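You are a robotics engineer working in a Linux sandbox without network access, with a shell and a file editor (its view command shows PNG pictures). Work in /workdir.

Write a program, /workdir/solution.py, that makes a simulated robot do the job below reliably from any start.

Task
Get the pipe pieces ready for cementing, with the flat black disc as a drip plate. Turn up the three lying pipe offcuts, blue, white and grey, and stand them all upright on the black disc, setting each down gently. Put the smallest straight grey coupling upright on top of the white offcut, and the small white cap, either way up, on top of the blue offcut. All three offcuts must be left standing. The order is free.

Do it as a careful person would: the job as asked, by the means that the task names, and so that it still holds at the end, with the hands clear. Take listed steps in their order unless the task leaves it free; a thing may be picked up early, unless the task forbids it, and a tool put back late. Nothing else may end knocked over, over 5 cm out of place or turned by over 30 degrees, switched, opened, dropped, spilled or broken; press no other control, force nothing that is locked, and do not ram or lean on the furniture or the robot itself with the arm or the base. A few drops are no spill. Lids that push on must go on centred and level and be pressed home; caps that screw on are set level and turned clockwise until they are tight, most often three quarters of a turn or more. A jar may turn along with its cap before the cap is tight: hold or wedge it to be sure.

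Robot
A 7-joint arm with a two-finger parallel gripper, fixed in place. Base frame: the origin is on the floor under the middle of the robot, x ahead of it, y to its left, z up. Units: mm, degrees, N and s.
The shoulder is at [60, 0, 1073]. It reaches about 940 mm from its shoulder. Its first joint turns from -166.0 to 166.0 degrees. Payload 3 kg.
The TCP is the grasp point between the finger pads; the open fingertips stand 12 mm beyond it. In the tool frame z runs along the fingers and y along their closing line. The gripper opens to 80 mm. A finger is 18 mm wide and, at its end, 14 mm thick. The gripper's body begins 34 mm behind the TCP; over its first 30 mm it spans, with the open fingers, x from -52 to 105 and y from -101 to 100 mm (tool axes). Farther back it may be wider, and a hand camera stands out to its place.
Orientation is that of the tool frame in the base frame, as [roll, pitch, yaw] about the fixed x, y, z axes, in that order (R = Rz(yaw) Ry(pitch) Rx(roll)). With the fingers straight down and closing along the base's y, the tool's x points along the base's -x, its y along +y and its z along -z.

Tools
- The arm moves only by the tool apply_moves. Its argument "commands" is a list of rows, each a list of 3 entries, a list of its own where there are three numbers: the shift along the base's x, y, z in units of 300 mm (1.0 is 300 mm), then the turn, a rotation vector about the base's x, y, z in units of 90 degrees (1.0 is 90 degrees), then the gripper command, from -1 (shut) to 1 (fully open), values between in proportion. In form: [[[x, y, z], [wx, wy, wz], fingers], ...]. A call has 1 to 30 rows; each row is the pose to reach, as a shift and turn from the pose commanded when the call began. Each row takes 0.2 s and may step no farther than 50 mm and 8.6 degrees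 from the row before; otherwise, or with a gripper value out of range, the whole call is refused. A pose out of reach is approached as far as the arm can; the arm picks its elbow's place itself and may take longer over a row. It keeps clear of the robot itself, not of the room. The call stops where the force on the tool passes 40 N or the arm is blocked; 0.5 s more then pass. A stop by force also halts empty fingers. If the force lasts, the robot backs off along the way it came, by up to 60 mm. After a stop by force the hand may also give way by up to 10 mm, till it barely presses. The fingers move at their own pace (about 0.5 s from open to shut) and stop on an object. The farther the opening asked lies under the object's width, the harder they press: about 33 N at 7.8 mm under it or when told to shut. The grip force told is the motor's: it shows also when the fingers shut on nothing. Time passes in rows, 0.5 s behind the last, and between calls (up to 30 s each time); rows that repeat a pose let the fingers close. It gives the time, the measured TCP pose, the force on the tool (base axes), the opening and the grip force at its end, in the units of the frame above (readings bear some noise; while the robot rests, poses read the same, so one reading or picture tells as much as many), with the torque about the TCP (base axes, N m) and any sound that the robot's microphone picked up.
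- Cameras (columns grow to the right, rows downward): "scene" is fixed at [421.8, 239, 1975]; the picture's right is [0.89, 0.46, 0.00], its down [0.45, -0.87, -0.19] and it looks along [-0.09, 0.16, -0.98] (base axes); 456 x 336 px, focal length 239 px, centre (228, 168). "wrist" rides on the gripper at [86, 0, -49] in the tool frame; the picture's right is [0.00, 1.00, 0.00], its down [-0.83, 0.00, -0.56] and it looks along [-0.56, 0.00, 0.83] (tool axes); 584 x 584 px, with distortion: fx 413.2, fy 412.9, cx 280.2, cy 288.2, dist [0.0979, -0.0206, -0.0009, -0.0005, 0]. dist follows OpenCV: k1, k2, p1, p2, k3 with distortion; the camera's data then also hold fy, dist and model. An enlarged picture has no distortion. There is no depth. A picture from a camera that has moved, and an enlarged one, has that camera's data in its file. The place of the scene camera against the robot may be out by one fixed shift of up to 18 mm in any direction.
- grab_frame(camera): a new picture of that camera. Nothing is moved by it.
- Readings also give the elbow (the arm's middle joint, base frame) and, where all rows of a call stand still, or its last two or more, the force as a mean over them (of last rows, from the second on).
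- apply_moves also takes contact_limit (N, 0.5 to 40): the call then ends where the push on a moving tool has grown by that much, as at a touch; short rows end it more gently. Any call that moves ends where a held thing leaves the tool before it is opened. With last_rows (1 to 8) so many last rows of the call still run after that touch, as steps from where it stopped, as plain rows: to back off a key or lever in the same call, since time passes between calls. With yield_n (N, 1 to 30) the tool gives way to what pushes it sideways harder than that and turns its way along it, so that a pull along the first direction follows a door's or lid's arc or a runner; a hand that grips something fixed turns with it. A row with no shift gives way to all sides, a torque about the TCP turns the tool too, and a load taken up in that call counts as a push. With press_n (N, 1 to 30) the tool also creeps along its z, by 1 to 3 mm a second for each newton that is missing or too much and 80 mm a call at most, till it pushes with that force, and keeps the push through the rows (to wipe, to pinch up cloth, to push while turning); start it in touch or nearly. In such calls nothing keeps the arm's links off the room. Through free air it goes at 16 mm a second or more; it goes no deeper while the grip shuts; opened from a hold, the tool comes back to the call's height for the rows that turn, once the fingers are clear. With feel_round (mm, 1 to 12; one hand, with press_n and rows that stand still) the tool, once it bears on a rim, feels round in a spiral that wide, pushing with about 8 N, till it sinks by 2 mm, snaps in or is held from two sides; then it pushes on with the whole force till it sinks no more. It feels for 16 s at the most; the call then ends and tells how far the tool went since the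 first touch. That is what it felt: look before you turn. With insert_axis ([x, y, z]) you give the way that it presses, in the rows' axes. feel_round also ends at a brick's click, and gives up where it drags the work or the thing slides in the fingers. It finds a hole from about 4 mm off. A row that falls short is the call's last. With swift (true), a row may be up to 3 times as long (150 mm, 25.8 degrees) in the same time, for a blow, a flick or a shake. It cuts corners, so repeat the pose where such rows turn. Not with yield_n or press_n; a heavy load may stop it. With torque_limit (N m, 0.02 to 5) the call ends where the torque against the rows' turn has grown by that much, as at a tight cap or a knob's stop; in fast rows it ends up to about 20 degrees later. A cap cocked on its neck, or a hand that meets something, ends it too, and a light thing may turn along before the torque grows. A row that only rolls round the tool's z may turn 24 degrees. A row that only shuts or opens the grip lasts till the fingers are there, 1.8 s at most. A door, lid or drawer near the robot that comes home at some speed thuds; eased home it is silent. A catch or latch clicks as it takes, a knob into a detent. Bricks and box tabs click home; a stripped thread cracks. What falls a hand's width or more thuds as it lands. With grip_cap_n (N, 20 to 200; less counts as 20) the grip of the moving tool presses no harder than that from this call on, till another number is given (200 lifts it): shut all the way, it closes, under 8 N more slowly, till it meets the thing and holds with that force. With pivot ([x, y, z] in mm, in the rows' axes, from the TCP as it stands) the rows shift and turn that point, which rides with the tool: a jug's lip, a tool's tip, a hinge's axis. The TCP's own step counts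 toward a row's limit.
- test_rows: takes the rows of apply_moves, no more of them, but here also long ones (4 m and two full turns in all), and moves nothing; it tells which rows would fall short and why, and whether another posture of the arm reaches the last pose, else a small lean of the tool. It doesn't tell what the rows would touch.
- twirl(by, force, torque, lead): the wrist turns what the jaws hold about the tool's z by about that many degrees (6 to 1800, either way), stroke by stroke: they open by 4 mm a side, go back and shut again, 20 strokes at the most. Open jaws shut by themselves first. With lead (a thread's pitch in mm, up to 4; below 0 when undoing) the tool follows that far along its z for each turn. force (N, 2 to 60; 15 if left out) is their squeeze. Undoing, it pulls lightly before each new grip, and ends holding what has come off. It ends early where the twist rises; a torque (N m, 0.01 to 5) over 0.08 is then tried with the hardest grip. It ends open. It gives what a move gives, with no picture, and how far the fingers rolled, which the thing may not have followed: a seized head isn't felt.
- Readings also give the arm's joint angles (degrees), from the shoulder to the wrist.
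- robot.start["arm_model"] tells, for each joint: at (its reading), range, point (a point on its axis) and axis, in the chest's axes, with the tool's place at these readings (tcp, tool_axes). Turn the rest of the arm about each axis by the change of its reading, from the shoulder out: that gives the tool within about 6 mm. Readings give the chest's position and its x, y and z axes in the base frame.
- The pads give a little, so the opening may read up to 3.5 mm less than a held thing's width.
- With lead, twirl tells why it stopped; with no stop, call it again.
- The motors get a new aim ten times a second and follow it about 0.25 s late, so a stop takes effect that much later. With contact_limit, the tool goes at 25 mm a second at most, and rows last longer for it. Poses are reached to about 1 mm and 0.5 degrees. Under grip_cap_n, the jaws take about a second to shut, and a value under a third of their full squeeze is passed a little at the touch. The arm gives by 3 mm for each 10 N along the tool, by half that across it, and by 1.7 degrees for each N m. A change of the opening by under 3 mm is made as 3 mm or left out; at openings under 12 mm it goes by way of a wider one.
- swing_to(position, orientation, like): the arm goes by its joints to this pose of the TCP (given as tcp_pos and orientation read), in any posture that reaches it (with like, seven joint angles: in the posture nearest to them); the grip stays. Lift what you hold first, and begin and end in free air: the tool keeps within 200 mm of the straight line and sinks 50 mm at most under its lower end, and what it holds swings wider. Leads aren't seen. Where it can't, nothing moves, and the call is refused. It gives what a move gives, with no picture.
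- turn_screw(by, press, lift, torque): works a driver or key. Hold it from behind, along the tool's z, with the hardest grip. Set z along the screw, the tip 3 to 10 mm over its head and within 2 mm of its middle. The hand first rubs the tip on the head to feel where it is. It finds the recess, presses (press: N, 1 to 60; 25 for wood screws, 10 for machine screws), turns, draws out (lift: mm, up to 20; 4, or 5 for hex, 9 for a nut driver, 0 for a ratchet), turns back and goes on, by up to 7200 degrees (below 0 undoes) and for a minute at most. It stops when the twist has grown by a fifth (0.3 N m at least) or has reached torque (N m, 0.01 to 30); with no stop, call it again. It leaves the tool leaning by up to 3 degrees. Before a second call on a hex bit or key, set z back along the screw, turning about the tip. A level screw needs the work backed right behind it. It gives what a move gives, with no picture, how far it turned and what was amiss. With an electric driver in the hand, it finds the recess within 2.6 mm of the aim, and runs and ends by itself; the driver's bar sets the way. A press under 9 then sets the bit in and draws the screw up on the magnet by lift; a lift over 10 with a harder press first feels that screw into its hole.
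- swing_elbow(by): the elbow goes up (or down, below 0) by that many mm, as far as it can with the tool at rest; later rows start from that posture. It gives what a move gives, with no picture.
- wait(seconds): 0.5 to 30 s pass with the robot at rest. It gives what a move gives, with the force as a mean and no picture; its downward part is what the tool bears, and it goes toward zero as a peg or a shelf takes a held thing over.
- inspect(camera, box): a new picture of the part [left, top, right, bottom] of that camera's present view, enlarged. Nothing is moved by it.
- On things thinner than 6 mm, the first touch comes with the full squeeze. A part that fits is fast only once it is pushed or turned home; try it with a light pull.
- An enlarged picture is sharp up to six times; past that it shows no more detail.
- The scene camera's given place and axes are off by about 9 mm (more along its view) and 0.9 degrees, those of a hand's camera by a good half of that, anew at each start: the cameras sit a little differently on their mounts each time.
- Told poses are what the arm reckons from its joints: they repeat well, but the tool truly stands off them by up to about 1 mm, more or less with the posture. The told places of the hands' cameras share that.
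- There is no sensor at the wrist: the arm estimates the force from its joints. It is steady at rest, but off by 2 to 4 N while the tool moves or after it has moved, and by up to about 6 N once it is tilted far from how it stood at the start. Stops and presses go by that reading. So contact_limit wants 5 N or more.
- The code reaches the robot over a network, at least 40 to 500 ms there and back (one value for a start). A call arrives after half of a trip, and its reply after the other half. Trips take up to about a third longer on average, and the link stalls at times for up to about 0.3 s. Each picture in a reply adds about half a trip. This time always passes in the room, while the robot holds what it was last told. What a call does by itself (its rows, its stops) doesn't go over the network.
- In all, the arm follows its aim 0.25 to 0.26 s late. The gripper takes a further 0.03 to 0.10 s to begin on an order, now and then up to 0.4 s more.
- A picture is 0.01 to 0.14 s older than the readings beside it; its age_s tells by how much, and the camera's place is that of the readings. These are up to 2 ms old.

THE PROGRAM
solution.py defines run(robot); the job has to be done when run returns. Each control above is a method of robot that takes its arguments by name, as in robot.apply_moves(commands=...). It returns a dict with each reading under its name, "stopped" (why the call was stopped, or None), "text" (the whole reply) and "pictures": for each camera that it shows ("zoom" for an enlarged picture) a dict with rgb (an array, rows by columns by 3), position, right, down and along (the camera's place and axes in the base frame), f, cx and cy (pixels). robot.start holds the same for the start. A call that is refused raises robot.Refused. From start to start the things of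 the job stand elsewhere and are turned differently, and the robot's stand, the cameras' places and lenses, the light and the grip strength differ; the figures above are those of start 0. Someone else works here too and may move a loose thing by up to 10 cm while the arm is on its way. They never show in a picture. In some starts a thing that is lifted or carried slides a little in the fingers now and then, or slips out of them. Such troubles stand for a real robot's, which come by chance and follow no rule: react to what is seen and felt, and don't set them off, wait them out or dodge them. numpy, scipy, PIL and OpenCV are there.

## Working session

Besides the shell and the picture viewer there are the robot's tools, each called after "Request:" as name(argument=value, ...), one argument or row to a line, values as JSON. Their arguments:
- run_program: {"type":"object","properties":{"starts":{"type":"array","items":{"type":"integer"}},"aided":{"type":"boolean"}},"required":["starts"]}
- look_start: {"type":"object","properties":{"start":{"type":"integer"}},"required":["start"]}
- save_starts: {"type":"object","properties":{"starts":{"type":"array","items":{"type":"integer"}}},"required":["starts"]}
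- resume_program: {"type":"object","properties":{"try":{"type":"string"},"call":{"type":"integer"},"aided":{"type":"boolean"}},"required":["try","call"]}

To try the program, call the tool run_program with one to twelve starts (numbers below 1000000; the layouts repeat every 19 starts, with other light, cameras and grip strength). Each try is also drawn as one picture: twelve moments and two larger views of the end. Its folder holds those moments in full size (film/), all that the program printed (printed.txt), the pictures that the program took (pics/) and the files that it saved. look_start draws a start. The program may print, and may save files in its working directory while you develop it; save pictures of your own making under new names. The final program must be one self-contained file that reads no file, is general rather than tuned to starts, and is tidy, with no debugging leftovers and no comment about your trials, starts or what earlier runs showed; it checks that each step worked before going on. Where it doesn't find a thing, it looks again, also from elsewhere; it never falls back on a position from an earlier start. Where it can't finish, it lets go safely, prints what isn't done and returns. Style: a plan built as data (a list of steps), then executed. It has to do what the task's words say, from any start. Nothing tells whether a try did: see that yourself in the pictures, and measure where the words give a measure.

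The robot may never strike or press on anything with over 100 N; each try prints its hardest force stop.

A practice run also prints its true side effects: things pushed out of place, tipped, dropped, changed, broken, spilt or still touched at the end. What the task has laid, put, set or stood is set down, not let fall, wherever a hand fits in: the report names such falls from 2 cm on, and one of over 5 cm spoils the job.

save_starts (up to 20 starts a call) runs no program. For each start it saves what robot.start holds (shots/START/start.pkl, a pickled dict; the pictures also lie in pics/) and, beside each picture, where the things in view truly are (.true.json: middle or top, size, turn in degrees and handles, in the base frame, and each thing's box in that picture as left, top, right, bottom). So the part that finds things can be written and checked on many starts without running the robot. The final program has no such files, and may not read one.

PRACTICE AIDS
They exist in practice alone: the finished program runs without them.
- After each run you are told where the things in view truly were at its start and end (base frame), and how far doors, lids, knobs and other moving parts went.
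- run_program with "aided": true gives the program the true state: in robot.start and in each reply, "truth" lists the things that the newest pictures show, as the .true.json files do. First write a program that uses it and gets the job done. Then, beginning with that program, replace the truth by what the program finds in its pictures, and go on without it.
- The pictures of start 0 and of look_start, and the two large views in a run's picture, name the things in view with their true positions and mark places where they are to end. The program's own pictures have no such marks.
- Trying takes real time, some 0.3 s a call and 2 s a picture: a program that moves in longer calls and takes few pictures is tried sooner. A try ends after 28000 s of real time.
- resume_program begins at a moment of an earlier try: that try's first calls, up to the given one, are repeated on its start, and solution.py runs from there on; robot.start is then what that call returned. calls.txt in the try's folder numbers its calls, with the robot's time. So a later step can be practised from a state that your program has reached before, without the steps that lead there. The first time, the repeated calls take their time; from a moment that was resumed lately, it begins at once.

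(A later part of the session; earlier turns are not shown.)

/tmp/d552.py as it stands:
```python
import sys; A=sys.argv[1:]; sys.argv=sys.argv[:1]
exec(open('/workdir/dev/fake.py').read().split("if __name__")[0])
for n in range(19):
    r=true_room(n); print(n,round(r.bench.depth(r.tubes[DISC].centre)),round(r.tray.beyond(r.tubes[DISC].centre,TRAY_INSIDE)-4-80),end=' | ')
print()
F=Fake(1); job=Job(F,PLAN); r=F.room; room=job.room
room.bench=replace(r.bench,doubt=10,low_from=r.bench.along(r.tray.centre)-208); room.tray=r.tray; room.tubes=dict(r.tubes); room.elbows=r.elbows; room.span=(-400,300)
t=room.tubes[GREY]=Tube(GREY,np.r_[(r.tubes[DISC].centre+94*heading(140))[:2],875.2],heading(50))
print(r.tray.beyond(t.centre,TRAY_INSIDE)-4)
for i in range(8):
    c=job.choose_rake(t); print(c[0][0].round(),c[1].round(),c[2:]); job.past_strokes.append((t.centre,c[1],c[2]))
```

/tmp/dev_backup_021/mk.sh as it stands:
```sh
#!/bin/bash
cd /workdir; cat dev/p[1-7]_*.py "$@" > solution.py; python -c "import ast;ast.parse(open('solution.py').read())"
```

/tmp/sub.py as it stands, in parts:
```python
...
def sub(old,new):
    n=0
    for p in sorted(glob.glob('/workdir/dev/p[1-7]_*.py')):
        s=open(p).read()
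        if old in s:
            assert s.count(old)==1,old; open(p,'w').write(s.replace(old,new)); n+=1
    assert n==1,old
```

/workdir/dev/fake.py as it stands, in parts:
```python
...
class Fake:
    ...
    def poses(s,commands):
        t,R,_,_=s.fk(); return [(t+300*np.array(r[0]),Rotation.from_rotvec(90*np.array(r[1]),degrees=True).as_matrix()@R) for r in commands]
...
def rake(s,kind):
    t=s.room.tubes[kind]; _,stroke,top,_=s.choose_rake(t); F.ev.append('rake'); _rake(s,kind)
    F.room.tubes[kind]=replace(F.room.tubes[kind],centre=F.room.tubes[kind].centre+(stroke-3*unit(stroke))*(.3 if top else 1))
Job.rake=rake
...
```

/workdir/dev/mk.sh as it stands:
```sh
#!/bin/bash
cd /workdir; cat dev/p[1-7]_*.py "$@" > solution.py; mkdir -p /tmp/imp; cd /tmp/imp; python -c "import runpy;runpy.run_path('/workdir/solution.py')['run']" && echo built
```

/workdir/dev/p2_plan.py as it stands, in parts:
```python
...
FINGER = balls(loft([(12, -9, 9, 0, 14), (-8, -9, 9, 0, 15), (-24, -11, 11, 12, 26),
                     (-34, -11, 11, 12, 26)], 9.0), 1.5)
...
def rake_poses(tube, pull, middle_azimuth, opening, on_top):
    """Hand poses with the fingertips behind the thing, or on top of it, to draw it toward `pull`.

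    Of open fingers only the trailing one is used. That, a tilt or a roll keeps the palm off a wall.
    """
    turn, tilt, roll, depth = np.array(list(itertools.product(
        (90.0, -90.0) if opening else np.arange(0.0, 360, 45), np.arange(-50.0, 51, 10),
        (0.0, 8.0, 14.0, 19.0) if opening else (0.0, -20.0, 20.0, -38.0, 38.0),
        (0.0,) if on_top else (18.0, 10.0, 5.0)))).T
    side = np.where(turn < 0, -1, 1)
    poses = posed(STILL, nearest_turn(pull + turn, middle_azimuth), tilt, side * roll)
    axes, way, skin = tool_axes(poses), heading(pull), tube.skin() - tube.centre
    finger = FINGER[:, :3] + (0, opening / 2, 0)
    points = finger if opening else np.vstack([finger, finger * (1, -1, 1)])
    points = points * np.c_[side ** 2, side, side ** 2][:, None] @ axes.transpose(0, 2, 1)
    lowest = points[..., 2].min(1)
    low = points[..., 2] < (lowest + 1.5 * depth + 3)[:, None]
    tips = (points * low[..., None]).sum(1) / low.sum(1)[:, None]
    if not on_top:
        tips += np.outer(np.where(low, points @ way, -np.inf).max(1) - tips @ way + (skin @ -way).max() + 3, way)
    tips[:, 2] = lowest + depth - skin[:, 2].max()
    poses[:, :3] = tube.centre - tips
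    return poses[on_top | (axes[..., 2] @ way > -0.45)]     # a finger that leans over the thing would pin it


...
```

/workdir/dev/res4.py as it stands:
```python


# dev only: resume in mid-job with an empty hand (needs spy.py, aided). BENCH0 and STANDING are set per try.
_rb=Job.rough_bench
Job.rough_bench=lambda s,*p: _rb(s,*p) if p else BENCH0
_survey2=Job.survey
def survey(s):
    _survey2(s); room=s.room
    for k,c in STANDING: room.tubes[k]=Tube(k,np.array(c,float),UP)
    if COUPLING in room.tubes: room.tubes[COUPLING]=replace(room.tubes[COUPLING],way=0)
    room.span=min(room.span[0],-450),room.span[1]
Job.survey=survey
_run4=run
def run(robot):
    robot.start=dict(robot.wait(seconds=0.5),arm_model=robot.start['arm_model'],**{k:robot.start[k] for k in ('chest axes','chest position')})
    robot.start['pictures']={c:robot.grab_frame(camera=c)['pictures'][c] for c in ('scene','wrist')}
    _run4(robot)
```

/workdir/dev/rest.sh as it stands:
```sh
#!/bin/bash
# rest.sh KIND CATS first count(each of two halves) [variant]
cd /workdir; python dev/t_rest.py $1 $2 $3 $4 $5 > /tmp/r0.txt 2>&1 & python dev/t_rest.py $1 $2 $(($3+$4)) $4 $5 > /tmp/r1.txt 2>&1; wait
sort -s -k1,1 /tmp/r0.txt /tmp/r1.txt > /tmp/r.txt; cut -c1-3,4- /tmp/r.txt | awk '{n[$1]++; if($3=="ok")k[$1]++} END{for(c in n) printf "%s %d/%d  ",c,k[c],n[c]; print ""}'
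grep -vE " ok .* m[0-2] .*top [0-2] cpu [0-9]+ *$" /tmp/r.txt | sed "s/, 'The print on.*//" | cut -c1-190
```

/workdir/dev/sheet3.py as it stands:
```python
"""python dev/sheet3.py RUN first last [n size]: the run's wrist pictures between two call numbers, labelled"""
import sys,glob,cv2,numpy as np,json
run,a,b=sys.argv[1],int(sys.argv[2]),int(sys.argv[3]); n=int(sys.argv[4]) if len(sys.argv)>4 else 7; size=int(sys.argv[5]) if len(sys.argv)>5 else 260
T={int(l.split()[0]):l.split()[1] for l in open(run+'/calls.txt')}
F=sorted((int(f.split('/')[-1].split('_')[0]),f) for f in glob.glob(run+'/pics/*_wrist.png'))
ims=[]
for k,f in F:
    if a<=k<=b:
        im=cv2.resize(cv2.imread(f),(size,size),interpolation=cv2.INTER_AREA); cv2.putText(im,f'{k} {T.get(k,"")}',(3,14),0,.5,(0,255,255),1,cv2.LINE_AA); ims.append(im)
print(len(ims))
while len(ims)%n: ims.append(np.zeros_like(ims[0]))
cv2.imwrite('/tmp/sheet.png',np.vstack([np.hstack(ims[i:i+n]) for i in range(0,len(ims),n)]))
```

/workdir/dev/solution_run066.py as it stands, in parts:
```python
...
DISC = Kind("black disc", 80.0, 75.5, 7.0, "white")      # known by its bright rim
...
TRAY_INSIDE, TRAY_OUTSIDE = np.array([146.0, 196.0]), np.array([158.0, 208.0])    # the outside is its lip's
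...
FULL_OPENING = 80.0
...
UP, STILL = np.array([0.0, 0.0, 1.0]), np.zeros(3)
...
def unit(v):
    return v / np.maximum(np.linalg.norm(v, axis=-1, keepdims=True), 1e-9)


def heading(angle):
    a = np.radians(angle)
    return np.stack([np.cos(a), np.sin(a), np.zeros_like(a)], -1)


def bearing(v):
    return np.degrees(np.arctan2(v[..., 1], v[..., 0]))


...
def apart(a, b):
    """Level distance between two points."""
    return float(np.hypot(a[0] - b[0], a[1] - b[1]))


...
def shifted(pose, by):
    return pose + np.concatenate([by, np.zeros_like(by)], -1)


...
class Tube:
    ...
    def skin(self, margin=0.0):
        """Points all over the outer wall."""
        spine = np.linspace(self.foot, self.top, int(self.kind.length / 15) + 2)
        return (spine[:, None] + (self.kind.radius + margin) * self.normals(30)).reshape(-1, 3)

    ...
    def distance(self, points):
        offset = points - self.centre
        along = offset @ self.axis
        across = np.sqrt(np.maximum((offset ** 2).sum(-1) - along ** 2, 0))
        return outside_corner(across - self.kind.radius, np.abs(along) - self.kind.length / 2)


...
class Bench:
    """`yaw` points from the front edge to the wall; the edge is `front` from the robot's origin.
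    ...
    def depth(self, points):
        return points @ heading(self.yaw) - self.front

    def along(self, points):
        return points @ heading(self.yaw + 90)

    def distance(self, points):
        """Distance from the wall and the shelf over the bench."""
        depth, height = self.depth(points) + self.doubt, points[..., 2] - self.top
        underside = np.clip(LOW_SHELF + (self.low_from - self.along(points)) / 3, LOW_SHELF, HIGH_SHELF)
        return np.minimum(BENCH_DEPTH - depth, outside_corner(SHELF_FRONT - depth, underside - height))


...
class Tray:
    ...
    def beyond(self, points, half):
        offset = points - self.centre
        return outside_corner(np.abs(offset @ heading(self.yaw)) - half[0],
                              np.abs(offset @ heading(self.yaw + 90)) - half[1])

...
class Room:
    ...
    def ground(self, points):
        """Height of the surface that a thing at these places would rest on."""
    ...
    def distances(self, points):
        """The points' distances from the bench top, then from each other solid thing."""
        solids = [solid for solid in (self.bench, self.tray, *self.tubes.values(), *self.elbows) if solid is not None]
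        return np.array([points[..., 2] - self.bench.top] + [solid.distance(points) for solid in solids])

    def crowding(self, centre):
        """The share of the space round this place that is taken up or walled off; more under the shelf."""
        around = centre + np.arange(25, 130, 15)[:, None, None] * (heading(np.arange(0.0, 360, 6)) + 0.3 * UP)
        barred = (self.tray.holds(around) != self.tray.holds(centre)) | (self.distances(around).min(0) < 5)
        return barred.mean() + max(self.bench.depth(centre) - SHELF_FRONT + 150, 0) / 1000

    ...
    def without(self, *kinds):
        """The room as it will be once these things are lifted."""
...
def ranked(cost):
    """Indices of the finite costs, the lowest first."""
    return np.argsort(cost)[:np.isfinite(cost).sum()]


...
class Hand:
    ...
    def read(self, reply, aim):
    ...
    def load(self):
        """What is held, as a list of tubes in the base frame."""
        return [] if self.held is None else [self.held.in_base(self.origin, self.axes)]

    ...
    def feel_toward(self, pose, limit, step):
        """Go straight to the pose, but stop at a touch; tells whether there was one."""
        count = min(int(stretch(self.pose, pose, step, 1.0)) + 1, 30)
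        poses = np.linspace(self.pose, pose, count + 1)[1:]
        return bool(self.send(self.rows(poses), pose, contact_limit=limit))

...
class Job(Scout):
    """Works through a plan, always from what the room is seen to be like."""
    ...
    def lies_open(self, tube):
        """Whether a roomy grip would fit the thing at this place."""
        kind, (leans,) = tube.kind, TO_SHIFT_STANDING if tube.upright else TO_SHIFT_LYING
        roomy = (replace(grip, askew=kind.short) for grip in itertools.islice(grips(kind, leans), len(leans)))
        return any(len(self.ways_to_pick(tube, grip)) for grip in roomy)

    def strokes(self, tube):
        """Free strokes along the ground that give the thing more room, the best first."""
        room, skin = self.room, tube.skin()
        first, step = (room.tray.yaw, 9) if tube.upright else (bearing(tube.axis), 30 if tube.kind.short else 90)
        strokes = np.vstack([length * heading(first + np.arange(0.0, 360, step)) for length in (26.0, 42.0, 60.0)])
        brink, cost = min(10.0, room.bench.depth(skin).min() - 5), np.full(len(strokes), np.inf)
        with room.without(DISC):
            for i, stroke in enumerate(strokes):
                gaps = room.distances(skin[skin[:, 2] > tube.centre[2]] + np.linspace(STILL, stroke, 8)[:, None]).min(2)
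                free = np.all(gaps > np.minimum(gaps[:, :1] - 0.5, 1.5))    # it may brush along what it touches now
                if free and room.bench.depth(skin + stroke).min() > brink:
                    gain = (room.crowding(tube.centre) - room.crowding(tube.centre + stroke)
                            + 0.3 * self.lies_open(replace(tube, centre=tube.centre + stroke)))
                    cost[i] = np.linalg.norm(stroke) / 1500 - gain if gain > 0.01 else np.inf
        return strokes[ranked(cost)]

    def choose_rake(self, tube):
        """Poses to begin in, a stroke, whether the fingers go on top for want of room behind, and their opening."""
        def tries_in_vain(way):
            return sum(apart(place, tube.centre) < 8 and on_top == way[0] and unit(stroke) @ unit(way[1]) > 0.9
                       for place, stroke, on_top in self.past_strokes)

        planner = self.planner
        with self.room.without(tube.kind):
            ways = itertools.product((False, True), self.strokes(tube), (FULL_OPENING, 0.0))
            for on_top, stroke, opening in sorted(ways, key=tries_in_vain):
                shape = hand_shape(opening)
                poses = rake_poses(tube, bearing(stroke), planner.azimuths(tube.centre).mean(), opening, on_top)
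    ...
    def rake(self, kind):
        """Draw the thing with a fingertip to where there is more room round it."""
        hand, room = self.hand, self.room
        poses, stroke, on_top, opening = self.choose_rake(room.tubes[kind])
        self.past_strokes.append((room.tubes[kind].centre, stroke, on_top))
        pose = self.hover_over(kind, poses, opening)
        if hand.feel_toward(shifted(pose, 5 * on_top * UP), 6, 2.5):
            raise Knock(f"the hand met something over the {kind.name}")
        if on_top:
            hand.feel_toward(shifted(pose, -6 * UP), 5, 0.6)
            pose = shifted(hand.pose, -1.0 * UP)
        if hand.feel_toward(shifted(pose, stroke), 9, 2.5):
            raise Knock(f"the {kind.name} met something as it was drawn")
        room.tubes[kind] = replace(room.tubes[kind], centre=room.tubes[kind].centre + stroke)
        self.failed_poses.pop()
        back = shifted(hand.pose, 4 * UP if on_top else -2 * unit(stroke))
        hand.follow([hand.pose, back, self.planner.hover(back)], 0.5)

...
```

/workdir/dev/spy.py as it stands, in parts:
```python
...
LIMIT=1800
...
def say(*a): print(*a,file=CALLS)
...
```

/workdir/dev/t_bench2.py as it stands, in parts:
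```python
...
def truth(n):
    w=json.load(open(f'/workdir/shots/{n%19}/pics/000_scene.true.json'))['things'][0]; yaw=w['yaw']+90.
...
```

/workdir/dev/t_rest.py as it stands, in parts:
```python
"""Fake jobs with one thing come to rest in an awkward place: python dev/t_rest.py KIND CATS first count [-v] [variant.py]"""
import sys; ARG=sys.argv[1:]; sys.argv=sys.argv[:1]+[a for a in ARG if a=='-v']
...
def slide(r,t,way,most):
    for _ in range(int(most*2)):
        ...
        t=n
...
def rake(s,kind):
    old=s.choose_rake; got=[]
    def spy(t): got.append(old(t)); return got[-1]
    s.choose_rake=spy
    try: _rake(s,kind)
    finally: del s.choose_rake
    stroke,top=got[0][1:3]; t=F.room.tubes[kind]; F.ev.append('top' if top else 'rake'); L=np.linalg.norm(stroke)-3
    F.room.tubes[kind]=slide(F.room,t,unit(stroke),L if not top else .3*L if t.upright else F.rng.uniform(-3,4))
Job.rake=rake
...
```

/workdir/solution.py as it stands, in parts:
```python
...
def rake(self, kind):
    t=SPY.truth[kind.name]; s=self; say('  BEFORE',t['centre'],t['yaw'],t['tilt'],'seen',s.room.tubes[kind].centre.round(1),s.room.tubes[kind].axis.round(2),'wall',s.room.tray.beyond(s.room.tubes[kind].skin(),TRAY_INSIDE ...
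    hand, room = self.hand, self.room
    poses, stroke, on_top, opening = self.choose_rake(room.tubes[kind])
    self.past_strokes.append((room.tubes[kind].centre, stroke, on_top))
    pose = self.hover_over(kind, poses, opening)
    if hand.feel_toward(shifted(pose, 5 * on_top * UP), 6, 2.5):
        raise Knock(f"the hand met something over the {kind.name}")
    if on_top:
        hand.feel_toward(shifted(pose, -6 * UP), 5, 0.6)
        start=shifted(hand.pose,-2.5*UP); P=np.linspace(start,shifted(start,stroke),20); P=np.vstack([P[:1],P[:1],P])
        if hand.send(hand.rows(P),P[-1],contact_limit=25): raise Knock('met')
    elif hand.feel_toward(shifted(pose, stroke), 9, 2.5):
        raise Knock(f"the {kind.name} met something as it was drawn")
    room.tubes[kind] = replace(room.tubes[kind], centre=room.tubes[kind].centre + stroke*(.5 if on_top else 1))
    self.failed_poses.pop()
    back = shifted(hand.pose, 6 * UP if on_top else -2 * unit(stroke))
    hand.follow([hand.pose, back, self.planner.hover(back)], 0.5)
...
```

```bash
cd /workdir && grep -A6 "stopped in row" runs/071_start555/moves.txt | cut -c1-150; python /tmp/d552.py
```

```text
     584.2 19 [106.4, 725.6, 908.6] [-179.7, -19.9, 143.3] [-1.2, -0.7, 0.1] 0.0 [89, 38, -7, 91, 31, 45, 100] stopped in row 10: the force on the too
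  TRUTH moved smallest coupling [109.0, 724.0, 878.0] -> [134.0, 733.0, 879.0] 87
     589.1 22 [132.5, 730.3, 907.5] [-179.8, -20.0, 143.4] [-4.3, -2.5, 2.0] 0.0 [87, 39, -7, 88, 31, 47, 98]  
  TRUTH moved smallest coupling [134.0, 733.0, 879.0] -> [136.0, 721.0, 879.0] 88
     590.3 3 [134.1, 730.5, 911.5] [-179.7, -19.9, 143.3] [-0.9, -1.4, -1.3] 0.0 [87, 39, -7, 88, 30, 48, 99]  
     592.1 6 [132.5, 729.5, 979.6] [-179.7, -19.9, 143.3] [-0.5, -1.5, -1.5] 0.0 [87, 34, -8, 87, 28, 54, 102]  
> 592.1 find smallest coupling
--
     609.0 20 [137.6, 673.7, 907.2] [179.5, -19.6, -174.5] [-1.6, 0.3, -0.7] 79.8 [81, 36, -2, 91, 23, 60, 61] stopped in row 13: the force on the too
  TRUTH moved smallest coupling [136.0, 721.0, 879.0] -> [138.0, 705.0, 879.0] 85
     614.0 22 [140.9, 644.4, 906.5] [179.4, -20.0, -174.6] [-0.4, -1.4, 2.8] 79.5 [80, 31, -2, 99, 24, 58, 59]  
     615.1 3 [139.5, 644.4, 911.2] [179.9, -20.0, -174.6] [-0.5, -0.7, -2.2] 79.8 [80, 31, -2, 98, 24, 59, 59]  
     616.9 6 [141.3, 644.3, 977.2] [179.5, -19.6, -174.5] [-0.9, -0.7, -2.6] 79.8 [80, 26, -2, 96, 22, 65, 62]  
> 616.9 find smallest coupling
     618.9 5 [143.3, 707.6, 1057.1] [-179.7, -22.1, -171.6] [-1.5, -2.0, -2.2] 79.8 [78, 38, 0, 66, 20, 85, 66]  
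--
     635.5 18 [133.5, 703.0, 911.1] [142.1, 0.2, -85.7] [-1.6, 0.1, 0.1] 0.0 [64, 48, 17, 75, 25, 72, -28] stopped in row 11: the force on the tool ch
  TRUTH moved smallest coupling [136.0, 703.0, 879.0] -> [109.0, 701.0, 879.0] 92
     640.4 22 [105.8, 701.0, 911.0] [142.2, 0.4, -85.7] [1.9, 0.3, 3.9] 0.0 [65, 46, 18, 79, 26, 70, -28]  
     641.6 3 [104.4, 700.4, 914.4] [142.0, 0.2, -85.7] [-0.9, 0.2, -1.9] 0.0 [65, 45, 18, 79, 26, 70, -27]  
     643.4 6 [106.1, 700.1, 982.6] [142.1, 0.2, -85.7] [-1.1, -1.1, -3.2] 0.0 [64, 41, 19, 77, 25, 76, -24]  
> 643.4 find smallest coupling
     646.6 11 [117.8, 707.2, 1058.1] [-179.7, -22.2, -50.1] [-1.7, -1.6, -1.5] 0.0 [87, 50, 7, 44, -20, 104, -40]  
--
     673.4 19 [103.8, 698.6, 911.0] [-157.4, -28.0, 129.1] [-1.0, -0.4, 0.6] 0.0 [82, 39, -4, 88, 44, 63, 100] stopped in row 12: the force on the too
  TRUTH moved smallest coupling [108.0, 700.0, 879.0] -> [107.0, 712.0, 881.0] 88
     678.4 22 [101.5, 720.5, 908.7] [-157.4, -28.0, 129.2] [-0.8, -0.5, 1.5] 0.0 [82, 43, -4, 82, 43, 64, 102]  
  TRUTH moved smallest coupling [107.0, 712.0, 881.0] -> [105.0, 722.0, 879.0] 92
     679.5 3 [101.3, 720.4, 914.3] [-157.4, -28.0, 129.1] [-1.4, -1.3, -2.4] 0.0 [82, 42, -4, 82, 43, 64, 102]  
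     681.3 6 [101.5, 720.6, 980.0] [-157.4, -28.0, 129.6] [-1.0, -0.4, -3.2] 0.0 [82, 38, -4, 80, 41, 70, 106]  
> 681.3 find smallest coupling
0 339 158 | 1 341 91 | 2 458 137 | 3 400 425 | 4 435 139 | 5 383 264 | 6 314 172 | 7 478 154 | 8 287 334 | 9 290 405 | 10 438 394 | 11 304 245 | 12 298 243 | 13 359 274 | 14 427 407 | 15 382 350 | 16 382 196 | 17 320 224 | 18 396 171 | 
77.22225968901023
[525. 559. 901. 140.  20.   0.] [ 34. -29.   0.] (False, 0.0)
[547. 545. 898. 140.   0.  -0.] [-40. -48.   0.] (False, 80.0)
[581. 512. 903.  50.   0.   0.] [ 34. -29.   0.] (True, 80.0)
[515. 506. 903. 140.   0.  -0.] [-40. -48.   0.] (True, 80.0)
[525. 559. 901. 140.  20.   0.] [ 34. -29.   0.] (False, 0.0)
[547. 545. 898. 140.   0.  -0.] [-40. -48.   0.] (False, 80.0)
[581. 512. 903.  50.   0.   0.] [ 34. -29.   0.] (True, 80.0)
[515. 506. 903. 140.   0.  -0.] [-40. -48.   0.] (True, 80.0)
```

```bash
cd /workdir && cat /tmp/sub.py; cat /tmp/v5.py; python - <<'E'
import os
os.chdir('/workdir')
exec(open('/tmp/sub.py').read())
sub('''        strokes = np.vstack([length * heading(first + np.arange(0.0, 360, step)) for length in (26.0, 42.0, 60.0)])
        brink, cost = min(10.0, room.bench.depth(skin).min() - 5), np.full(len(strokes), np.inf)
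        with room.without(DISC):
            for i, stroke in enumerate(strokes):
                gaps = room.distances(skin[skin[:, 2] > tube.centre[2]] + np.linspace(STILL, stroke, 8)[:, None]).min(2)
                free = np.all(gaps > np.minimum(gaps[:, :1] - 0.5, 1.5))    # it may brush along what it touches now
                if free and room.bench.depth(skin + stroke).min() > brink:
                    gain = (room.crowding(tube.centre) - room.crowding(tube.centre + stroke)
                            + 0.3 * self.lies_open(replace(tube, centre=tube.centre + stroke)))
                    cost[i] = np.linalg.norm(stroke) / 1500 - gain if gain > 0.01 else np.inf
        return strokes[ranked(cost)]
''','''        lengths = (26.0, 42.0, 60.0) if tube.kind.short else (26.0, 42.0, 60.0, 85.0, 115.0)
        strokes = np.vstack([length * heading(first + np.arange(0.0, 360, step)) for length in lengths])
        brink, cost = min(10.0, room.bench.depth(skin).min() - 5), np.full(len(strokes), np.inf)
        for i, stroke in enumerate(strokes):
            sweep = skin + np.linspace(STILL, stroke, 8)[:, None]
            pushes_disc = (room.ground(sweep) - sweep[..., 2]).max() > 5
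            with room.without(DISC):
                gaps = room.distances(sweep[:, skin[:, 2] > tube.centre[2]]).min(2)
                free = np.all(gaps > np.minimum(gaps[:, :1] - 0.5, 1.5))    # it may brush along what it touches now
                if free and room.bench.depth(sweep).min() > brink:
                    gain = (room.crowding(tube.centre) - room.crowding(tube.centre + stroke)
                            + 0.3 * self.lies_open(replace(tube, centre=tube.centre + stroke)))
                    cost[i] = np.linalg.norm(stroke) / 1500 + pushes_disc - gain if gain > 0.01 else np.inf
        return strokes[ranked(cost)]
''')
sub('''        def tries_in_vain(way):
            return sum(apart(place, tube.centre) < 8 and on_top == way[0] and unit(stroke) @ unit(way[1]) > 0.9
                       for place, stroke, on_top in self.past_strokes)

        planner = self.planner
        with self.room.without(tube.kind):
            ways = itertools.product((False, True), self.strokes(tube), (FULL_OPENING, 0.0))
            for on_top, stroke, opening in sorted(ways, key=tries_in_vain):
''','''        def drawbacks(way):
            tries_in_vain = sum(apart(place, tube.centre) < 8 and unit(stroke) @ unit(way[0]) > 0.9 and on_top == way[1]
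                                for place, stroke, on_top in self.past_strokes)
            return tries_in_vain, way[1] and tube.upright   # drawn by its top, a standing thing may tip

        planner = self.planner
        with self.room.without(tube.kind):
            ways = itertools.product(self.strokes(tube), (False, True), (FULL_OPENING, 0.0))
            for stroke, on_top, opening in sorted(ways, key=drawbacks):
''')
sub('''            hand.feel_toward(shifted(pose, -6 * UP), 5, 0.6)
            pose = shifted(hand.pose, -1.0 * UP)
        if hand.feel_toward(shifted(pose, stroke), 9, 2.5):
''','''            hand.feel_toward(shifted(pose, -6 * UP), 5, 0.6)
            hand.feel_toward(shifted(hand.pose, -2.5 * UP), 15, 1.0)    # the arm's give makes that a light press
            pose = hand.pose
        if hand.feel_toward(shifted(pose, stroke), 12 if on_top else 9, 2.5):
''')
sub('''4 * UP if on_top else''','''6 * UP if on_top else''')
E
python /tmp/d552.py
```

```text
import glob
def sub(old,new):
    n=0
    for p in sorted(glob.glob('/workdir/dev/p[1-7]_*.py')):
        s=open(p).read()
        if old in s:
            assert s.count(old)==1,old; open(p,'w').write(s.replace(old,new)); n+=1
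    assert n==1,old
MOST_MISHAPS=7
0 339 158 | 1 341 91 | 2 458 137 | 3 400 425 | 4 435 139 | 5 383 264 | 6 314 172 | 7 478 154 | 8 287 334 | 9 290 405 | 10 438 394 | 11 304 245 | 12 298 243 | 13 359 274 | 14 427 407 | 15 382 350 | 16 382 196 | 17 320 224 | 18 396 171 | 
77.22225968901023
[547. 545. 898. 140.   0.  -0.] [-40. -48.   0.] (False, 80.0)
[515. 506. 903. 140.   0.  -0.] [-40. -48.   0.] (True, 80.0)
[525. 559. 901. 140.  20.   0.] [ 34. -29.   0.] (False, 0.0)
[581. 512. 903.  50.   0.   0.] [ 34. -29.   0.] (True, 80.0)
[547. 545. 898. 140.   0.  -0.] [-40. -48.   0.] (False, 80.0)
[515. 506. 903. 140.   0.  -0.] [-40. -48.   0.] (True, 80.0)
[525. 559. 901. 140.  20.   0.] [ 34. -29.   0.] (False, 0.0)
[581. 512. 903.  50.   0.   0.] [ 34. -29.   0.] (True, 80.0)
```

```bash
cd /workdir && cat >> /tmp/d552.py <<'E'
print(job.strokes(t).round())
b=room.bench
for k,u in room.tubes.items(): print(k.name,round(b.depth(u.centre)),round(b.along(u.centre)),round((bearing(u.axis)-b.yaw)%180))
print('tray',b.depth(room.tray.centre),b.along(room.tray.centre),b.yaw)
E
python /tmp/d552.py | tail -22; python dev/sheet3.py runs/068_start552 13 36 12 330 2>&1 | tail -1
```

```text
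[515. 506. 903. 140.   0.  -0.] [-40. -48.   0.] (True, 80.0)
[525. 559. 901. 140.  20.   0.] [ 34. -29.   0.] (False, 0.0)
[581. 512. 903.  50.   0.   0.] [ 34. -29.   0.] (True, 80.0)
[[-55. -65.   0.]
 [-74. -88.   0.]
 [-39. -46.   0.]
 [-27. -32.   0.]
 [-17. -20.   0.]
 [ 55.  65.   0.]
 [ 17.  20.   0.]
 [ 27.  32.   0.]
 [ 39.  46.   0.]
 [ 74.  88.   0.]]
middle coupling 137 391 135
large coupling 205 329 135
smallest coupling 195 402 135
white offcut 124 -59 0
grey offcut 333 -2 5
blue offcut 109 -400 0
white cap 215 -81 135
black disc 341 -95 135
tray 234.0 270.6030303803301 45.0
4
```

View /tmp/sheet.png

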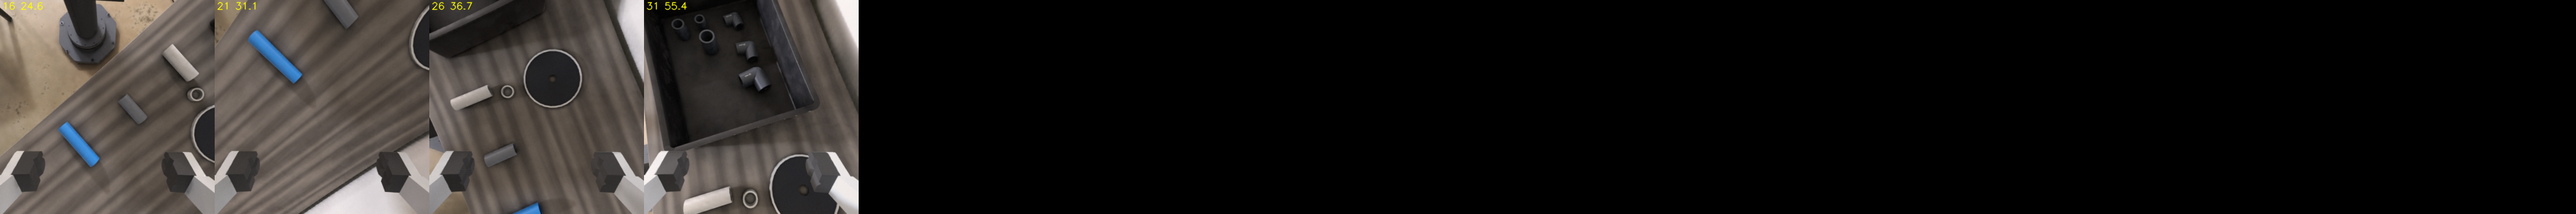

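```bash
cd /workdir && sed -i 's/^print(job.strokes(t).round())/with room.without(GREY): print(job.strokes(t).round())/' /tmp/d552.py && python /tmp/d552.py | tail -24 | head -15; python dev/sheet3.py runs/068_start552 95 400 4 400 2>&1 | tail -1; cat dev/sheet3.py
```

```text
[581. 512. 903.  50.   0.   0.] [ 34. -29.   0.] (True, 80.0)
[547. 545. 898. 140.   0.  -0.] [-40. -48.   0.] (False, 80.0)
[515. 506. 903. 140.   0.  -0.] [-40. -48.   0.] (True, 80.0)
[525. 559. 901. 140.  20.   0.] [ 34. -29.   0.] (False, 0.0)
[581. 512. 903.  50.   0.   0.] [ 34. -29.   0.] (True, 80.0)
[[-39. -46.   0.]
 [-27. -32.   0.]
 [-55. -65.   0.]
 [-17. -20.   0.]
 [-74. -88.   0.]
 [ 32. -27.   0.]
 [ 46. -39.   0.]
 [ 65. -55.   0.]
 [ 88. -74.   0.]
 [ 20. -17.   0.]]
41
"""python dev/sheet3.py RUN first last [n size]: the run's wrist pictures between two call numbers, labelled"""
import sys,glob,cv2,numpy as np,json
run,a,b=sys.argv[1],int(sys.argv[2]),int(sys.argv[3]); n=int(sys.argv[4]) if len(sys.argv)>4 else 7; size=int(sys.argv[5]) if len(sys.argv)>5 else 260
T={int(l.split()[0]):l.split()[1] for l in open(run+'/calls.txt')}
F=sorted((int(f.split('/')[-1].split('_')[0]),f) for f in glob.glob(run+'/pics/*_wrist.png'))
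ims=[]
for k,f in F:
    if a<=k<=b:
        im=cv2.resize(cv2.imread(f),(size,size),interpolation=cv2.INTER_AREA); cv2.putText(im,f'{k} {T.get(k,"")}',(3,14),0,.5,(0,255,255),1,cv2.LINE_AA); ims.append(im)
print(len(ims))
while len(ims)%n: ims.append(np.zeros_like(ims[0]))
cv2.imwrite('/tmp/sheet.png',np.vstack([np.hstack(ims[i:i+n]) for i in range(0,len(ims),n)]))
```

```bash
cd /workdir && python dev/sheet3.py runs/068_start552 95 400 7 270 2>&1 | tail -1
```

```text
41
```

View /tmp/sheet.png

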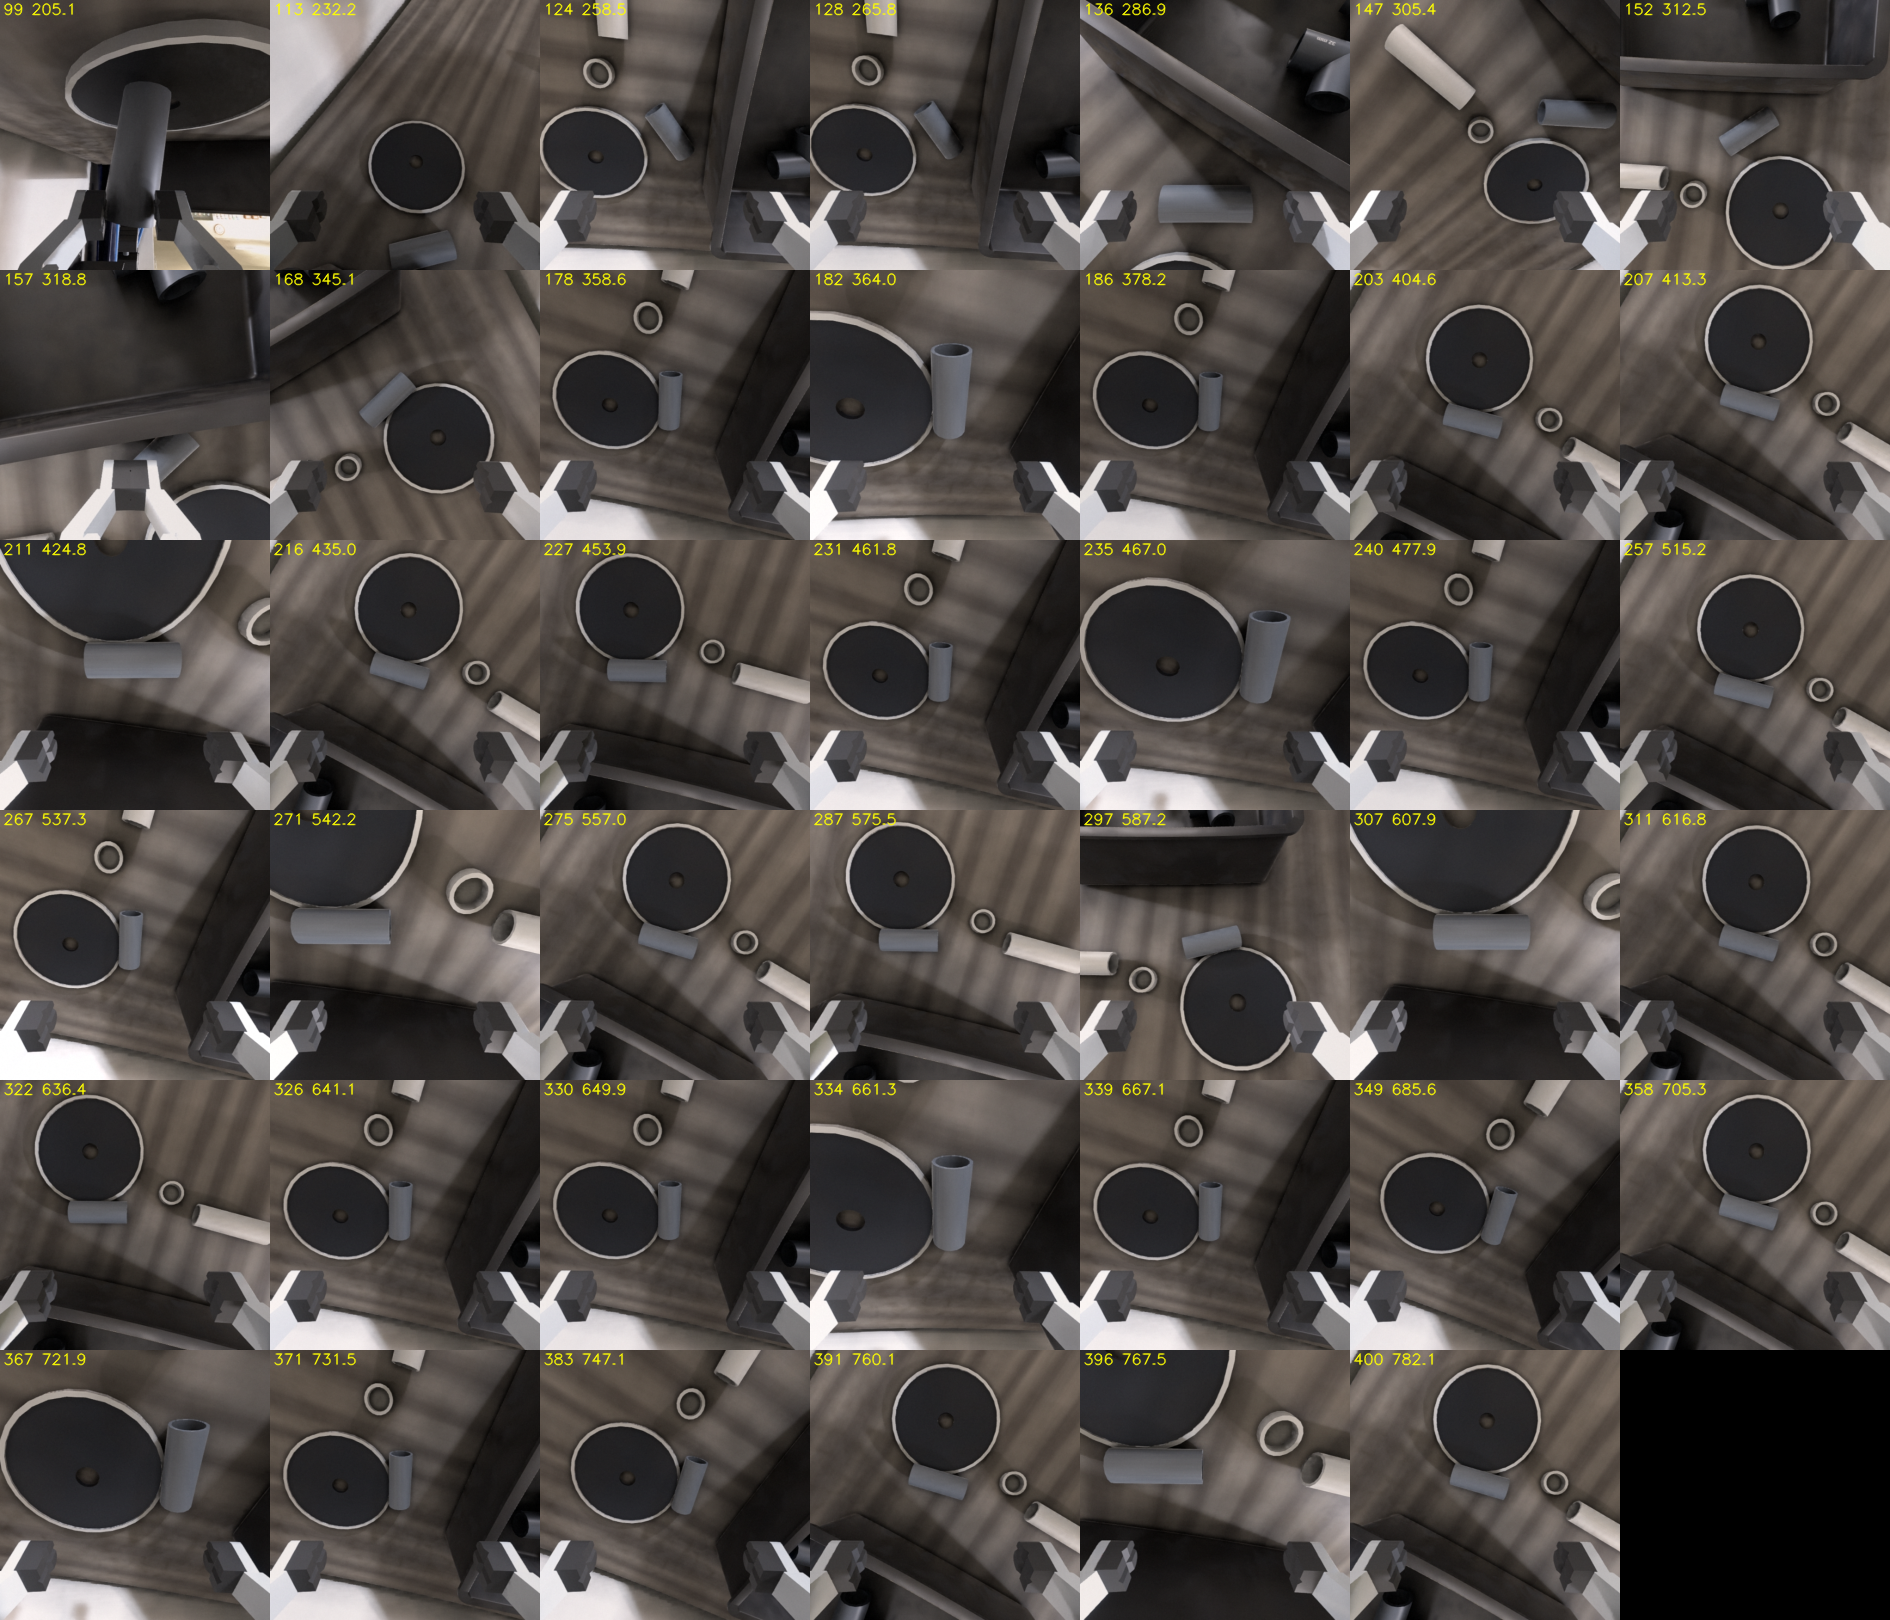

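Request:
save_starts(
  starts=[552],
)

```text
shots/552: start.pkl, pics/000_scene.true.json, pics/000_wrist.true.json
```

```bash
cd /workdir && python - <<'E'
import json,numpy as np
for t in json.load(open('shots/552/pics/000_scene.true.json'))['things']:
    if t['name'] in('pipe offcut','reactor disc','end cap'): print(t['name'],t['centre'],t['yaw'],t['size'], np.dot(t['centre'][:2],[.7071,.7071])-124)
E
sed -n '174,182p' runs/068_start552/calls.txt
```

```text
pipe offcut [438.0, 354.0, 875.0] -45.0 [32.0, 30.0, 100.0] 436.0232
reactor disc [617.0, 482.0, 863.0] 40.0 [150.0, 143.0, 6.0] 653.1029
pipe offcut [566.0, 240.0, 875.0] -45.0 [32.0, 30.0, 80.0] 445.9226
pipe offcut [668.0, 103.0, 875.0] -45.0 [32.0, 30.0, 130.0] 421.17409999999995
end cap [518.0, 403.0, 868.0] -21.0 [34.0, 34.0, 16.0] 527.2390999999999
174 351.5 s grab_frame
175 354.3 s test_rows
176 356.8 s apply_moves
177 358.2 s wait
178 358.6 s grab_frame
179 359.6 s test_rows
180 362.2 s apply_moves
181 363.6 s wait
182 364.0 s grab_frame
```

```bash
cd /workdir && cat > /tmp/h552.py <<'E'


BENCH0=Bench(45.,436.,doubt=60.); LIMIT=1100
STANDING=()
_rk=Job.rake
def rake(s,kind):
    t=SPY.truth[kind.name]; say('  BEFORE',t['centre'],t['yaw'],t['tilt'],'seen',s.room.tubes[kind].centre.round(1),s.room.tubes[kind].axis.round(2),'wall',s.room.tray.beyond(s.room.tubes[kind].skin(),TRAY_INSIDE).min().round(1))
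    _rk(s,kind)
Job.rake=rake
PLAN=PLAN[:1]
E
dev/mk.sh dev/spy.py dev/res4.py /tmp/h552.py
```

```text
built
```

Request:
resume_program(
  try="068_start552",
  call=177,
  aided=true,
)

```text
start 552: the program ran to its end; ended at 847 s after 251 calls; force stops 0; side effects: none; picture: runs/073_start552/film.png
truly, at the start (base frame, mm): pipe offcut middle [438.0, 354.0, 875.0], turned -45.0 degrees; reactor disc middle [617.0, 482.0, 863.0], turned 40.0 degrees; pipe coupling middle [163.0, 729.0, 884.0], turned -136.0 degrees; pipe offcut middle [566.0, 240.0, 875.0], turned -45.0 degrees; pipe offcut middle [668.0, 103.0, 875.0], turned -45.0 degrees; end cap middle [518.0, 403.0, 868.0], turned -21.0 degrees
truly, at the end (base frame, mm): pipe offcut middle [446.0, 317.0, 875.0], turned -51.0 degrees; reactor disc middle [630.0, 477.0, 863.0], turned 42.0 degrees; pipe coupling middle [163.0, 729.0, 884.0], turned -136.0 degrees; pipe offcut middle [652.0, 498.0, 907.0], turned -32.0 degrees; pipe offcut middle [668.0, 103.0, 875.0], turned -45.0 degrees; end cap middle [564.0, 264.0, 868.0], turned 101.0 degrees; cable gland middle [689.0, 619.0, 1219.0], turned 168.0 degrees; small parts bin middle [689.0, 619.0, 1230.0], turned -135.0 degrees; pipe elbow middle [382.0, 659.0, 883.0], turned -122.0 degrees; flare nut middle [767.0, 541.0, 1214.0], turned 101.0 degrees; small parts bin middle [767.0, 541.0, 1230.0], turned -135.0 degrees; thread tape middle [534.0, 774.0, 1182.0], turned 169.0 degrees; small parts bin middle [534.0, 774.0, 1200.0], turned -135.0 degrees; thread tape middle [845.0, 463.0, 1212.0], turned -19.0 degrees; parts tray middle [283.0, 665.0, 915.0], turned -132.0 degrees; small parts bin middle [845.0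, 463.0, 1230.0], turned -135.0 degrees
Trying again: the hand met something over the grey offcut.
robot time 845.9 pictures 47
```

```bash
cd /workdir && d=$(ls -d runs/*_start552 | tail -1); echo $d; grep "BEFORE\|RAKE\|TRUTH\|TROUBLE\|GRIP\|stopped\|BLOCKER" $d/moves.txt | cut -c1-190
```

```text
runs/073_start552
  GRIP None
  GRIP None
  BLOCKER None
  BEFORE [546.0, 510.0, 875.0] 150.0 90 seen [546.1 508.6 875.2] [0.51 0.86 0.  ] wall 79.3
  RAKE [548. 511. 898. 149.   0.  -0.] [-23. -39.   0.] (False, 80.0)
     510.6 27 [547.7, 511.0, 903.2] [179.9, 0.2, -30.5] [-1.7, 0.7, 0.4] 79.9 [27, 41, 24, 87, -18, 56, -93] stopped in row 27: the force on the tool changed by as much as was asked; the com
  TROUBLE the hand met something over the grey offcut
  GRIP None
  GRIP None
  BLOCKER None
  BEFORE [546.0, 510.0, 875.0] 150.0 90 seen [545.8 509.  875.2] [0.52 0.86 0.  ] wall 79.2
  RAKE [545. 511. 905. 104.  10.   0.] [-23. -39.   0.] (True, 0.0)
     549.1 19 [545.7, 511.2, 904.6] [-179.9, 9.7, -76.0] [-1.2, 1.6, 1.3] 0.0 [27, 38, 21, 94, -6, 46, -56] stopped in row 12: the force on the tool changed by as much as was asked; the comm
  TRUTH moved grey offcut [546.0, 510.0, 875.0] -> [523.0, 472.0, 875.0] 90
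  GRIP None
  GRIP (Grip(lean=75, depth=2.0, opening=40.0, askew=False), array([502., 438., 876., 239., -15.,   0.]))
  GRIP (Grip(lean=75, depth=2.0, opening=40.0, askew=False), array([502., 438., 876., 239., -15.,   0.]))
  BLOCKER white cap
  GRIP (Grip(lean=8, depth=np.float64(0.36422526646056674), opening=48.0, askew=False), array([517., 402., 876.,  71.,   8.,   0.]))
     620.6 29 [563.7, 262.8, 876.1] [-179.9, 8.3, 12.7] [0.5, 2.6, -0.6] 32.9 [0, 26, 28, 117, -13, 49, -157] stopped in row 20: the force on the tool changed by as much as was asked; the co
  GRIP None
  GRIP (Grip(lean=-75, depth=14.0, opening=41.0, askew=False), array([509., 447., 876.,  59.,  15.,   0.]))
  GRIP (Grip(lean=-75, depth=14.0, opening=41.0, askew=False), array([509., 447., 876.,  59.,  15.,   0.]))
  BLOCKER white offcut
  GRIP (Grip(lean=90, depth=20.0, opening=46.0, askew=False), array([460., 373., 875.,  44.,   0.,   0.]))
     680.6 29 [470.0, 335.7, 875.0] [179.9, -0.3, -140.8] [-1.9, 2.0, -0.9] 30.5 [16, 16, 23, 131, -11, 34, 8] stopped in row 22: the force on the tool changed by as much as was asked; the c
  GRIP (Grip(lean=75, depth=2.0, opening=40.0, askew=False), array([503., 437., 876., 239., -15.,   0.]))
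  TROUBLE found no place for the grey offcut
     754.7 29 [729.2, 309.1, 876.0] [-179.9, -15.1, -68.4] [0.9, -0.9, 0.2] 30.7 [38, 48, -14, 76, -5, 58, -80] stopped in row 20: the force on the tool changed by as much as was asked; the 
  GRIP (Grip(lean=42, depth=20.0, opening=46.0, askew=False), array([736., 292., 877., 111., -48.,   0.]))
     810.3 29 [654.1, 495.8, 928.4] [180.0, 41.9, -50.1] [0.8, 0.7, 0.1] 31.4 [23, 60, 14, 53, 30, 77, -108] stopped in row 18: the force on the tool changed by as much as was asked; the com
```

```bash
cd /workdir && python - <<'E'
import os
os.chdir('/workdir')
exec(open('/tmp/sub.py').read())
sub('''    finger = FINGER[:, :3] + (0, opening / 2, 0)
    points = finger if opening else np.vstack([finger, finger * (1, -1, 1)])
    points = points * np.c_''','''    finger = FINGER[:, :3] + (0, opening / 2, 0)
    both = np.vstack([finger, finger * (1, -1, 1)])
    points = (finger if opening else both) * np.c_''')
sub('''    return poses[on_top | (axes[..., 2] @ way > -0.45)]     # a finger that leans over the thing would pin it
''','''    beside = tube.distance(poses[:, None, :3] + both @ axes.transpose(0, 2, 1)).min(1) > 0
    return poses[on_top | beside & (axes[..., 2] @ way > -0.45)]    # a finger that leans over the thing would pin it
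''')
s=open('dev/t_rest.py').read()
s=s.replace("F.room.tubes[kind]=slide(F.room,t,unit(stroke),L if not top else .3*L if t.upright else F.rng.uniform(-3,4))",
"""v=L*unit(stroke)
    if top and t.upright: v=.7*v
    elif top:
        al=(v@t.axis)*t.axis*(1,1,0); pe=v-al; v=al+unit(pe)*min(.65*np.linalg.norm(pe),F.rng.uniform(12,25))
    n=slide(F.room,t,unit(v),np.linalg.norm(v)); n=replace(n,centre=np.r_[n.centre[:2],t.centre[2]+F.room.ground(n.centre)-F.room.ground(t.centre)]); F.room.tubes[kind]=n""")
open('dev/t_rest.py','w').write(s)
s=open('dev/fake.py').read()
s=s.replace("(.3 if top else 1)","(.6 if top else 1)"); open('dev/fake.py','w').write(s)
E
sed -n '/^def rake_poses/,/^def as_held/p' dev/p2_plan.py; python /tmp/d552.py | sed -n 2,10p; dev/rest.sh GREY ABCFG 0 6 /tmp/v5.py
```

```text
def rake_poses(tube, pull, middle_azimuth, opening, on_top):
    """Hand poses with the fingertips behind the thing, or on top of it, to draw it toward `pull`.

    Of open fingers only the trailing one is used. That, a tilt or a roll keeps the palm off a wall.
    """
    turn, tilt, roll, depth = np.array(list(itertools.product(
        (90.0, -90.0) if opening else np.arange(0.0, 360, 45), np.arange(-50.0, 51, 10),
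        (0.0, 8.0, 14.0, 19.0) if opening else (0.0, -20.0, 20.0, -38.0, 38.0),
        (0.0,) if on_top else (18.0, 10.0, 5.0)))).T
    side = np.where(turn < 0, -1, 1)
    poses = posed(STILL, nearest_turn(pull + turn, middle_azimuth), tilt, side * roll)
    axes, way, skin = tool_axes(poses), heading(pull), tube.skin() - tube.centre
    finger = FINGER[:, :3] + (0, opening / 2, 0)
    both = np.vstack([finger, finger * (1, -1, 1)])
    points = (finger if opening else both) * np.c_[side ** 2, side, side ** 2][:, None] @ axes.transpose(0, 2, 1)
    lowest = points[..., 2].min(1)
    low = points[..., 2] < (lowest + 1.5 * depth + 3)[:, None]
    tips = (points * low[..., None]).sum(1) / low.sum(1)[:, None]
    if not on_top:
        tips += np.outer(np.where(low, points @ way, -np.inf).max(1) - tips @ way + (skin @ -way).max() + 3, way)
    tips[:, 2] = lowest + depth - skin[:, 2].max()
    poses[:, :3] = tube.centre - tips
    beside = tube.distance(poses[:, None, :3] + both @ axes.transpose(0, 2, 1)).min(1) > 0
    return poses[on_top | beside & (axes[..., 2] @ way > -0.45)]    # a finger that leans over the thing would pin it


def as_held(tube, grip, origin, axes):
77.22225968901023
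[580. 584. 902. 140.   0. -20.] [-40. -48.   0.] (False, 0.0)
[515. 506. 903. 140.   0.  -0.] [-40. -48.   0.] (True, 80.0)
[525. 559. 901. 140.  20.   0.] [ 34. -29.   0.] (False, 0.0)
[581. 512. 903.  50.   0.   0.] [ 34. -29.   0.] (True, 80.0)
[580. 584. 902. 140.   0. -20.] [-40. -48.   0.] (False, 0.0)
[515. 506. 903. 140.   0.  -0.] [-40. -48.   0.] (True, 80.0)
[525. 559. 901. 140.  20.   0.] [ 34. -29.   0.] (False, 0.0)
[581. 512. 903.  50.   0.   0.] [ 34. -29.   0.] (True, 80.0)
Still running in the background as job /tmp/bash_jobs.1000/b4468497cc5f (pid 17414).
```

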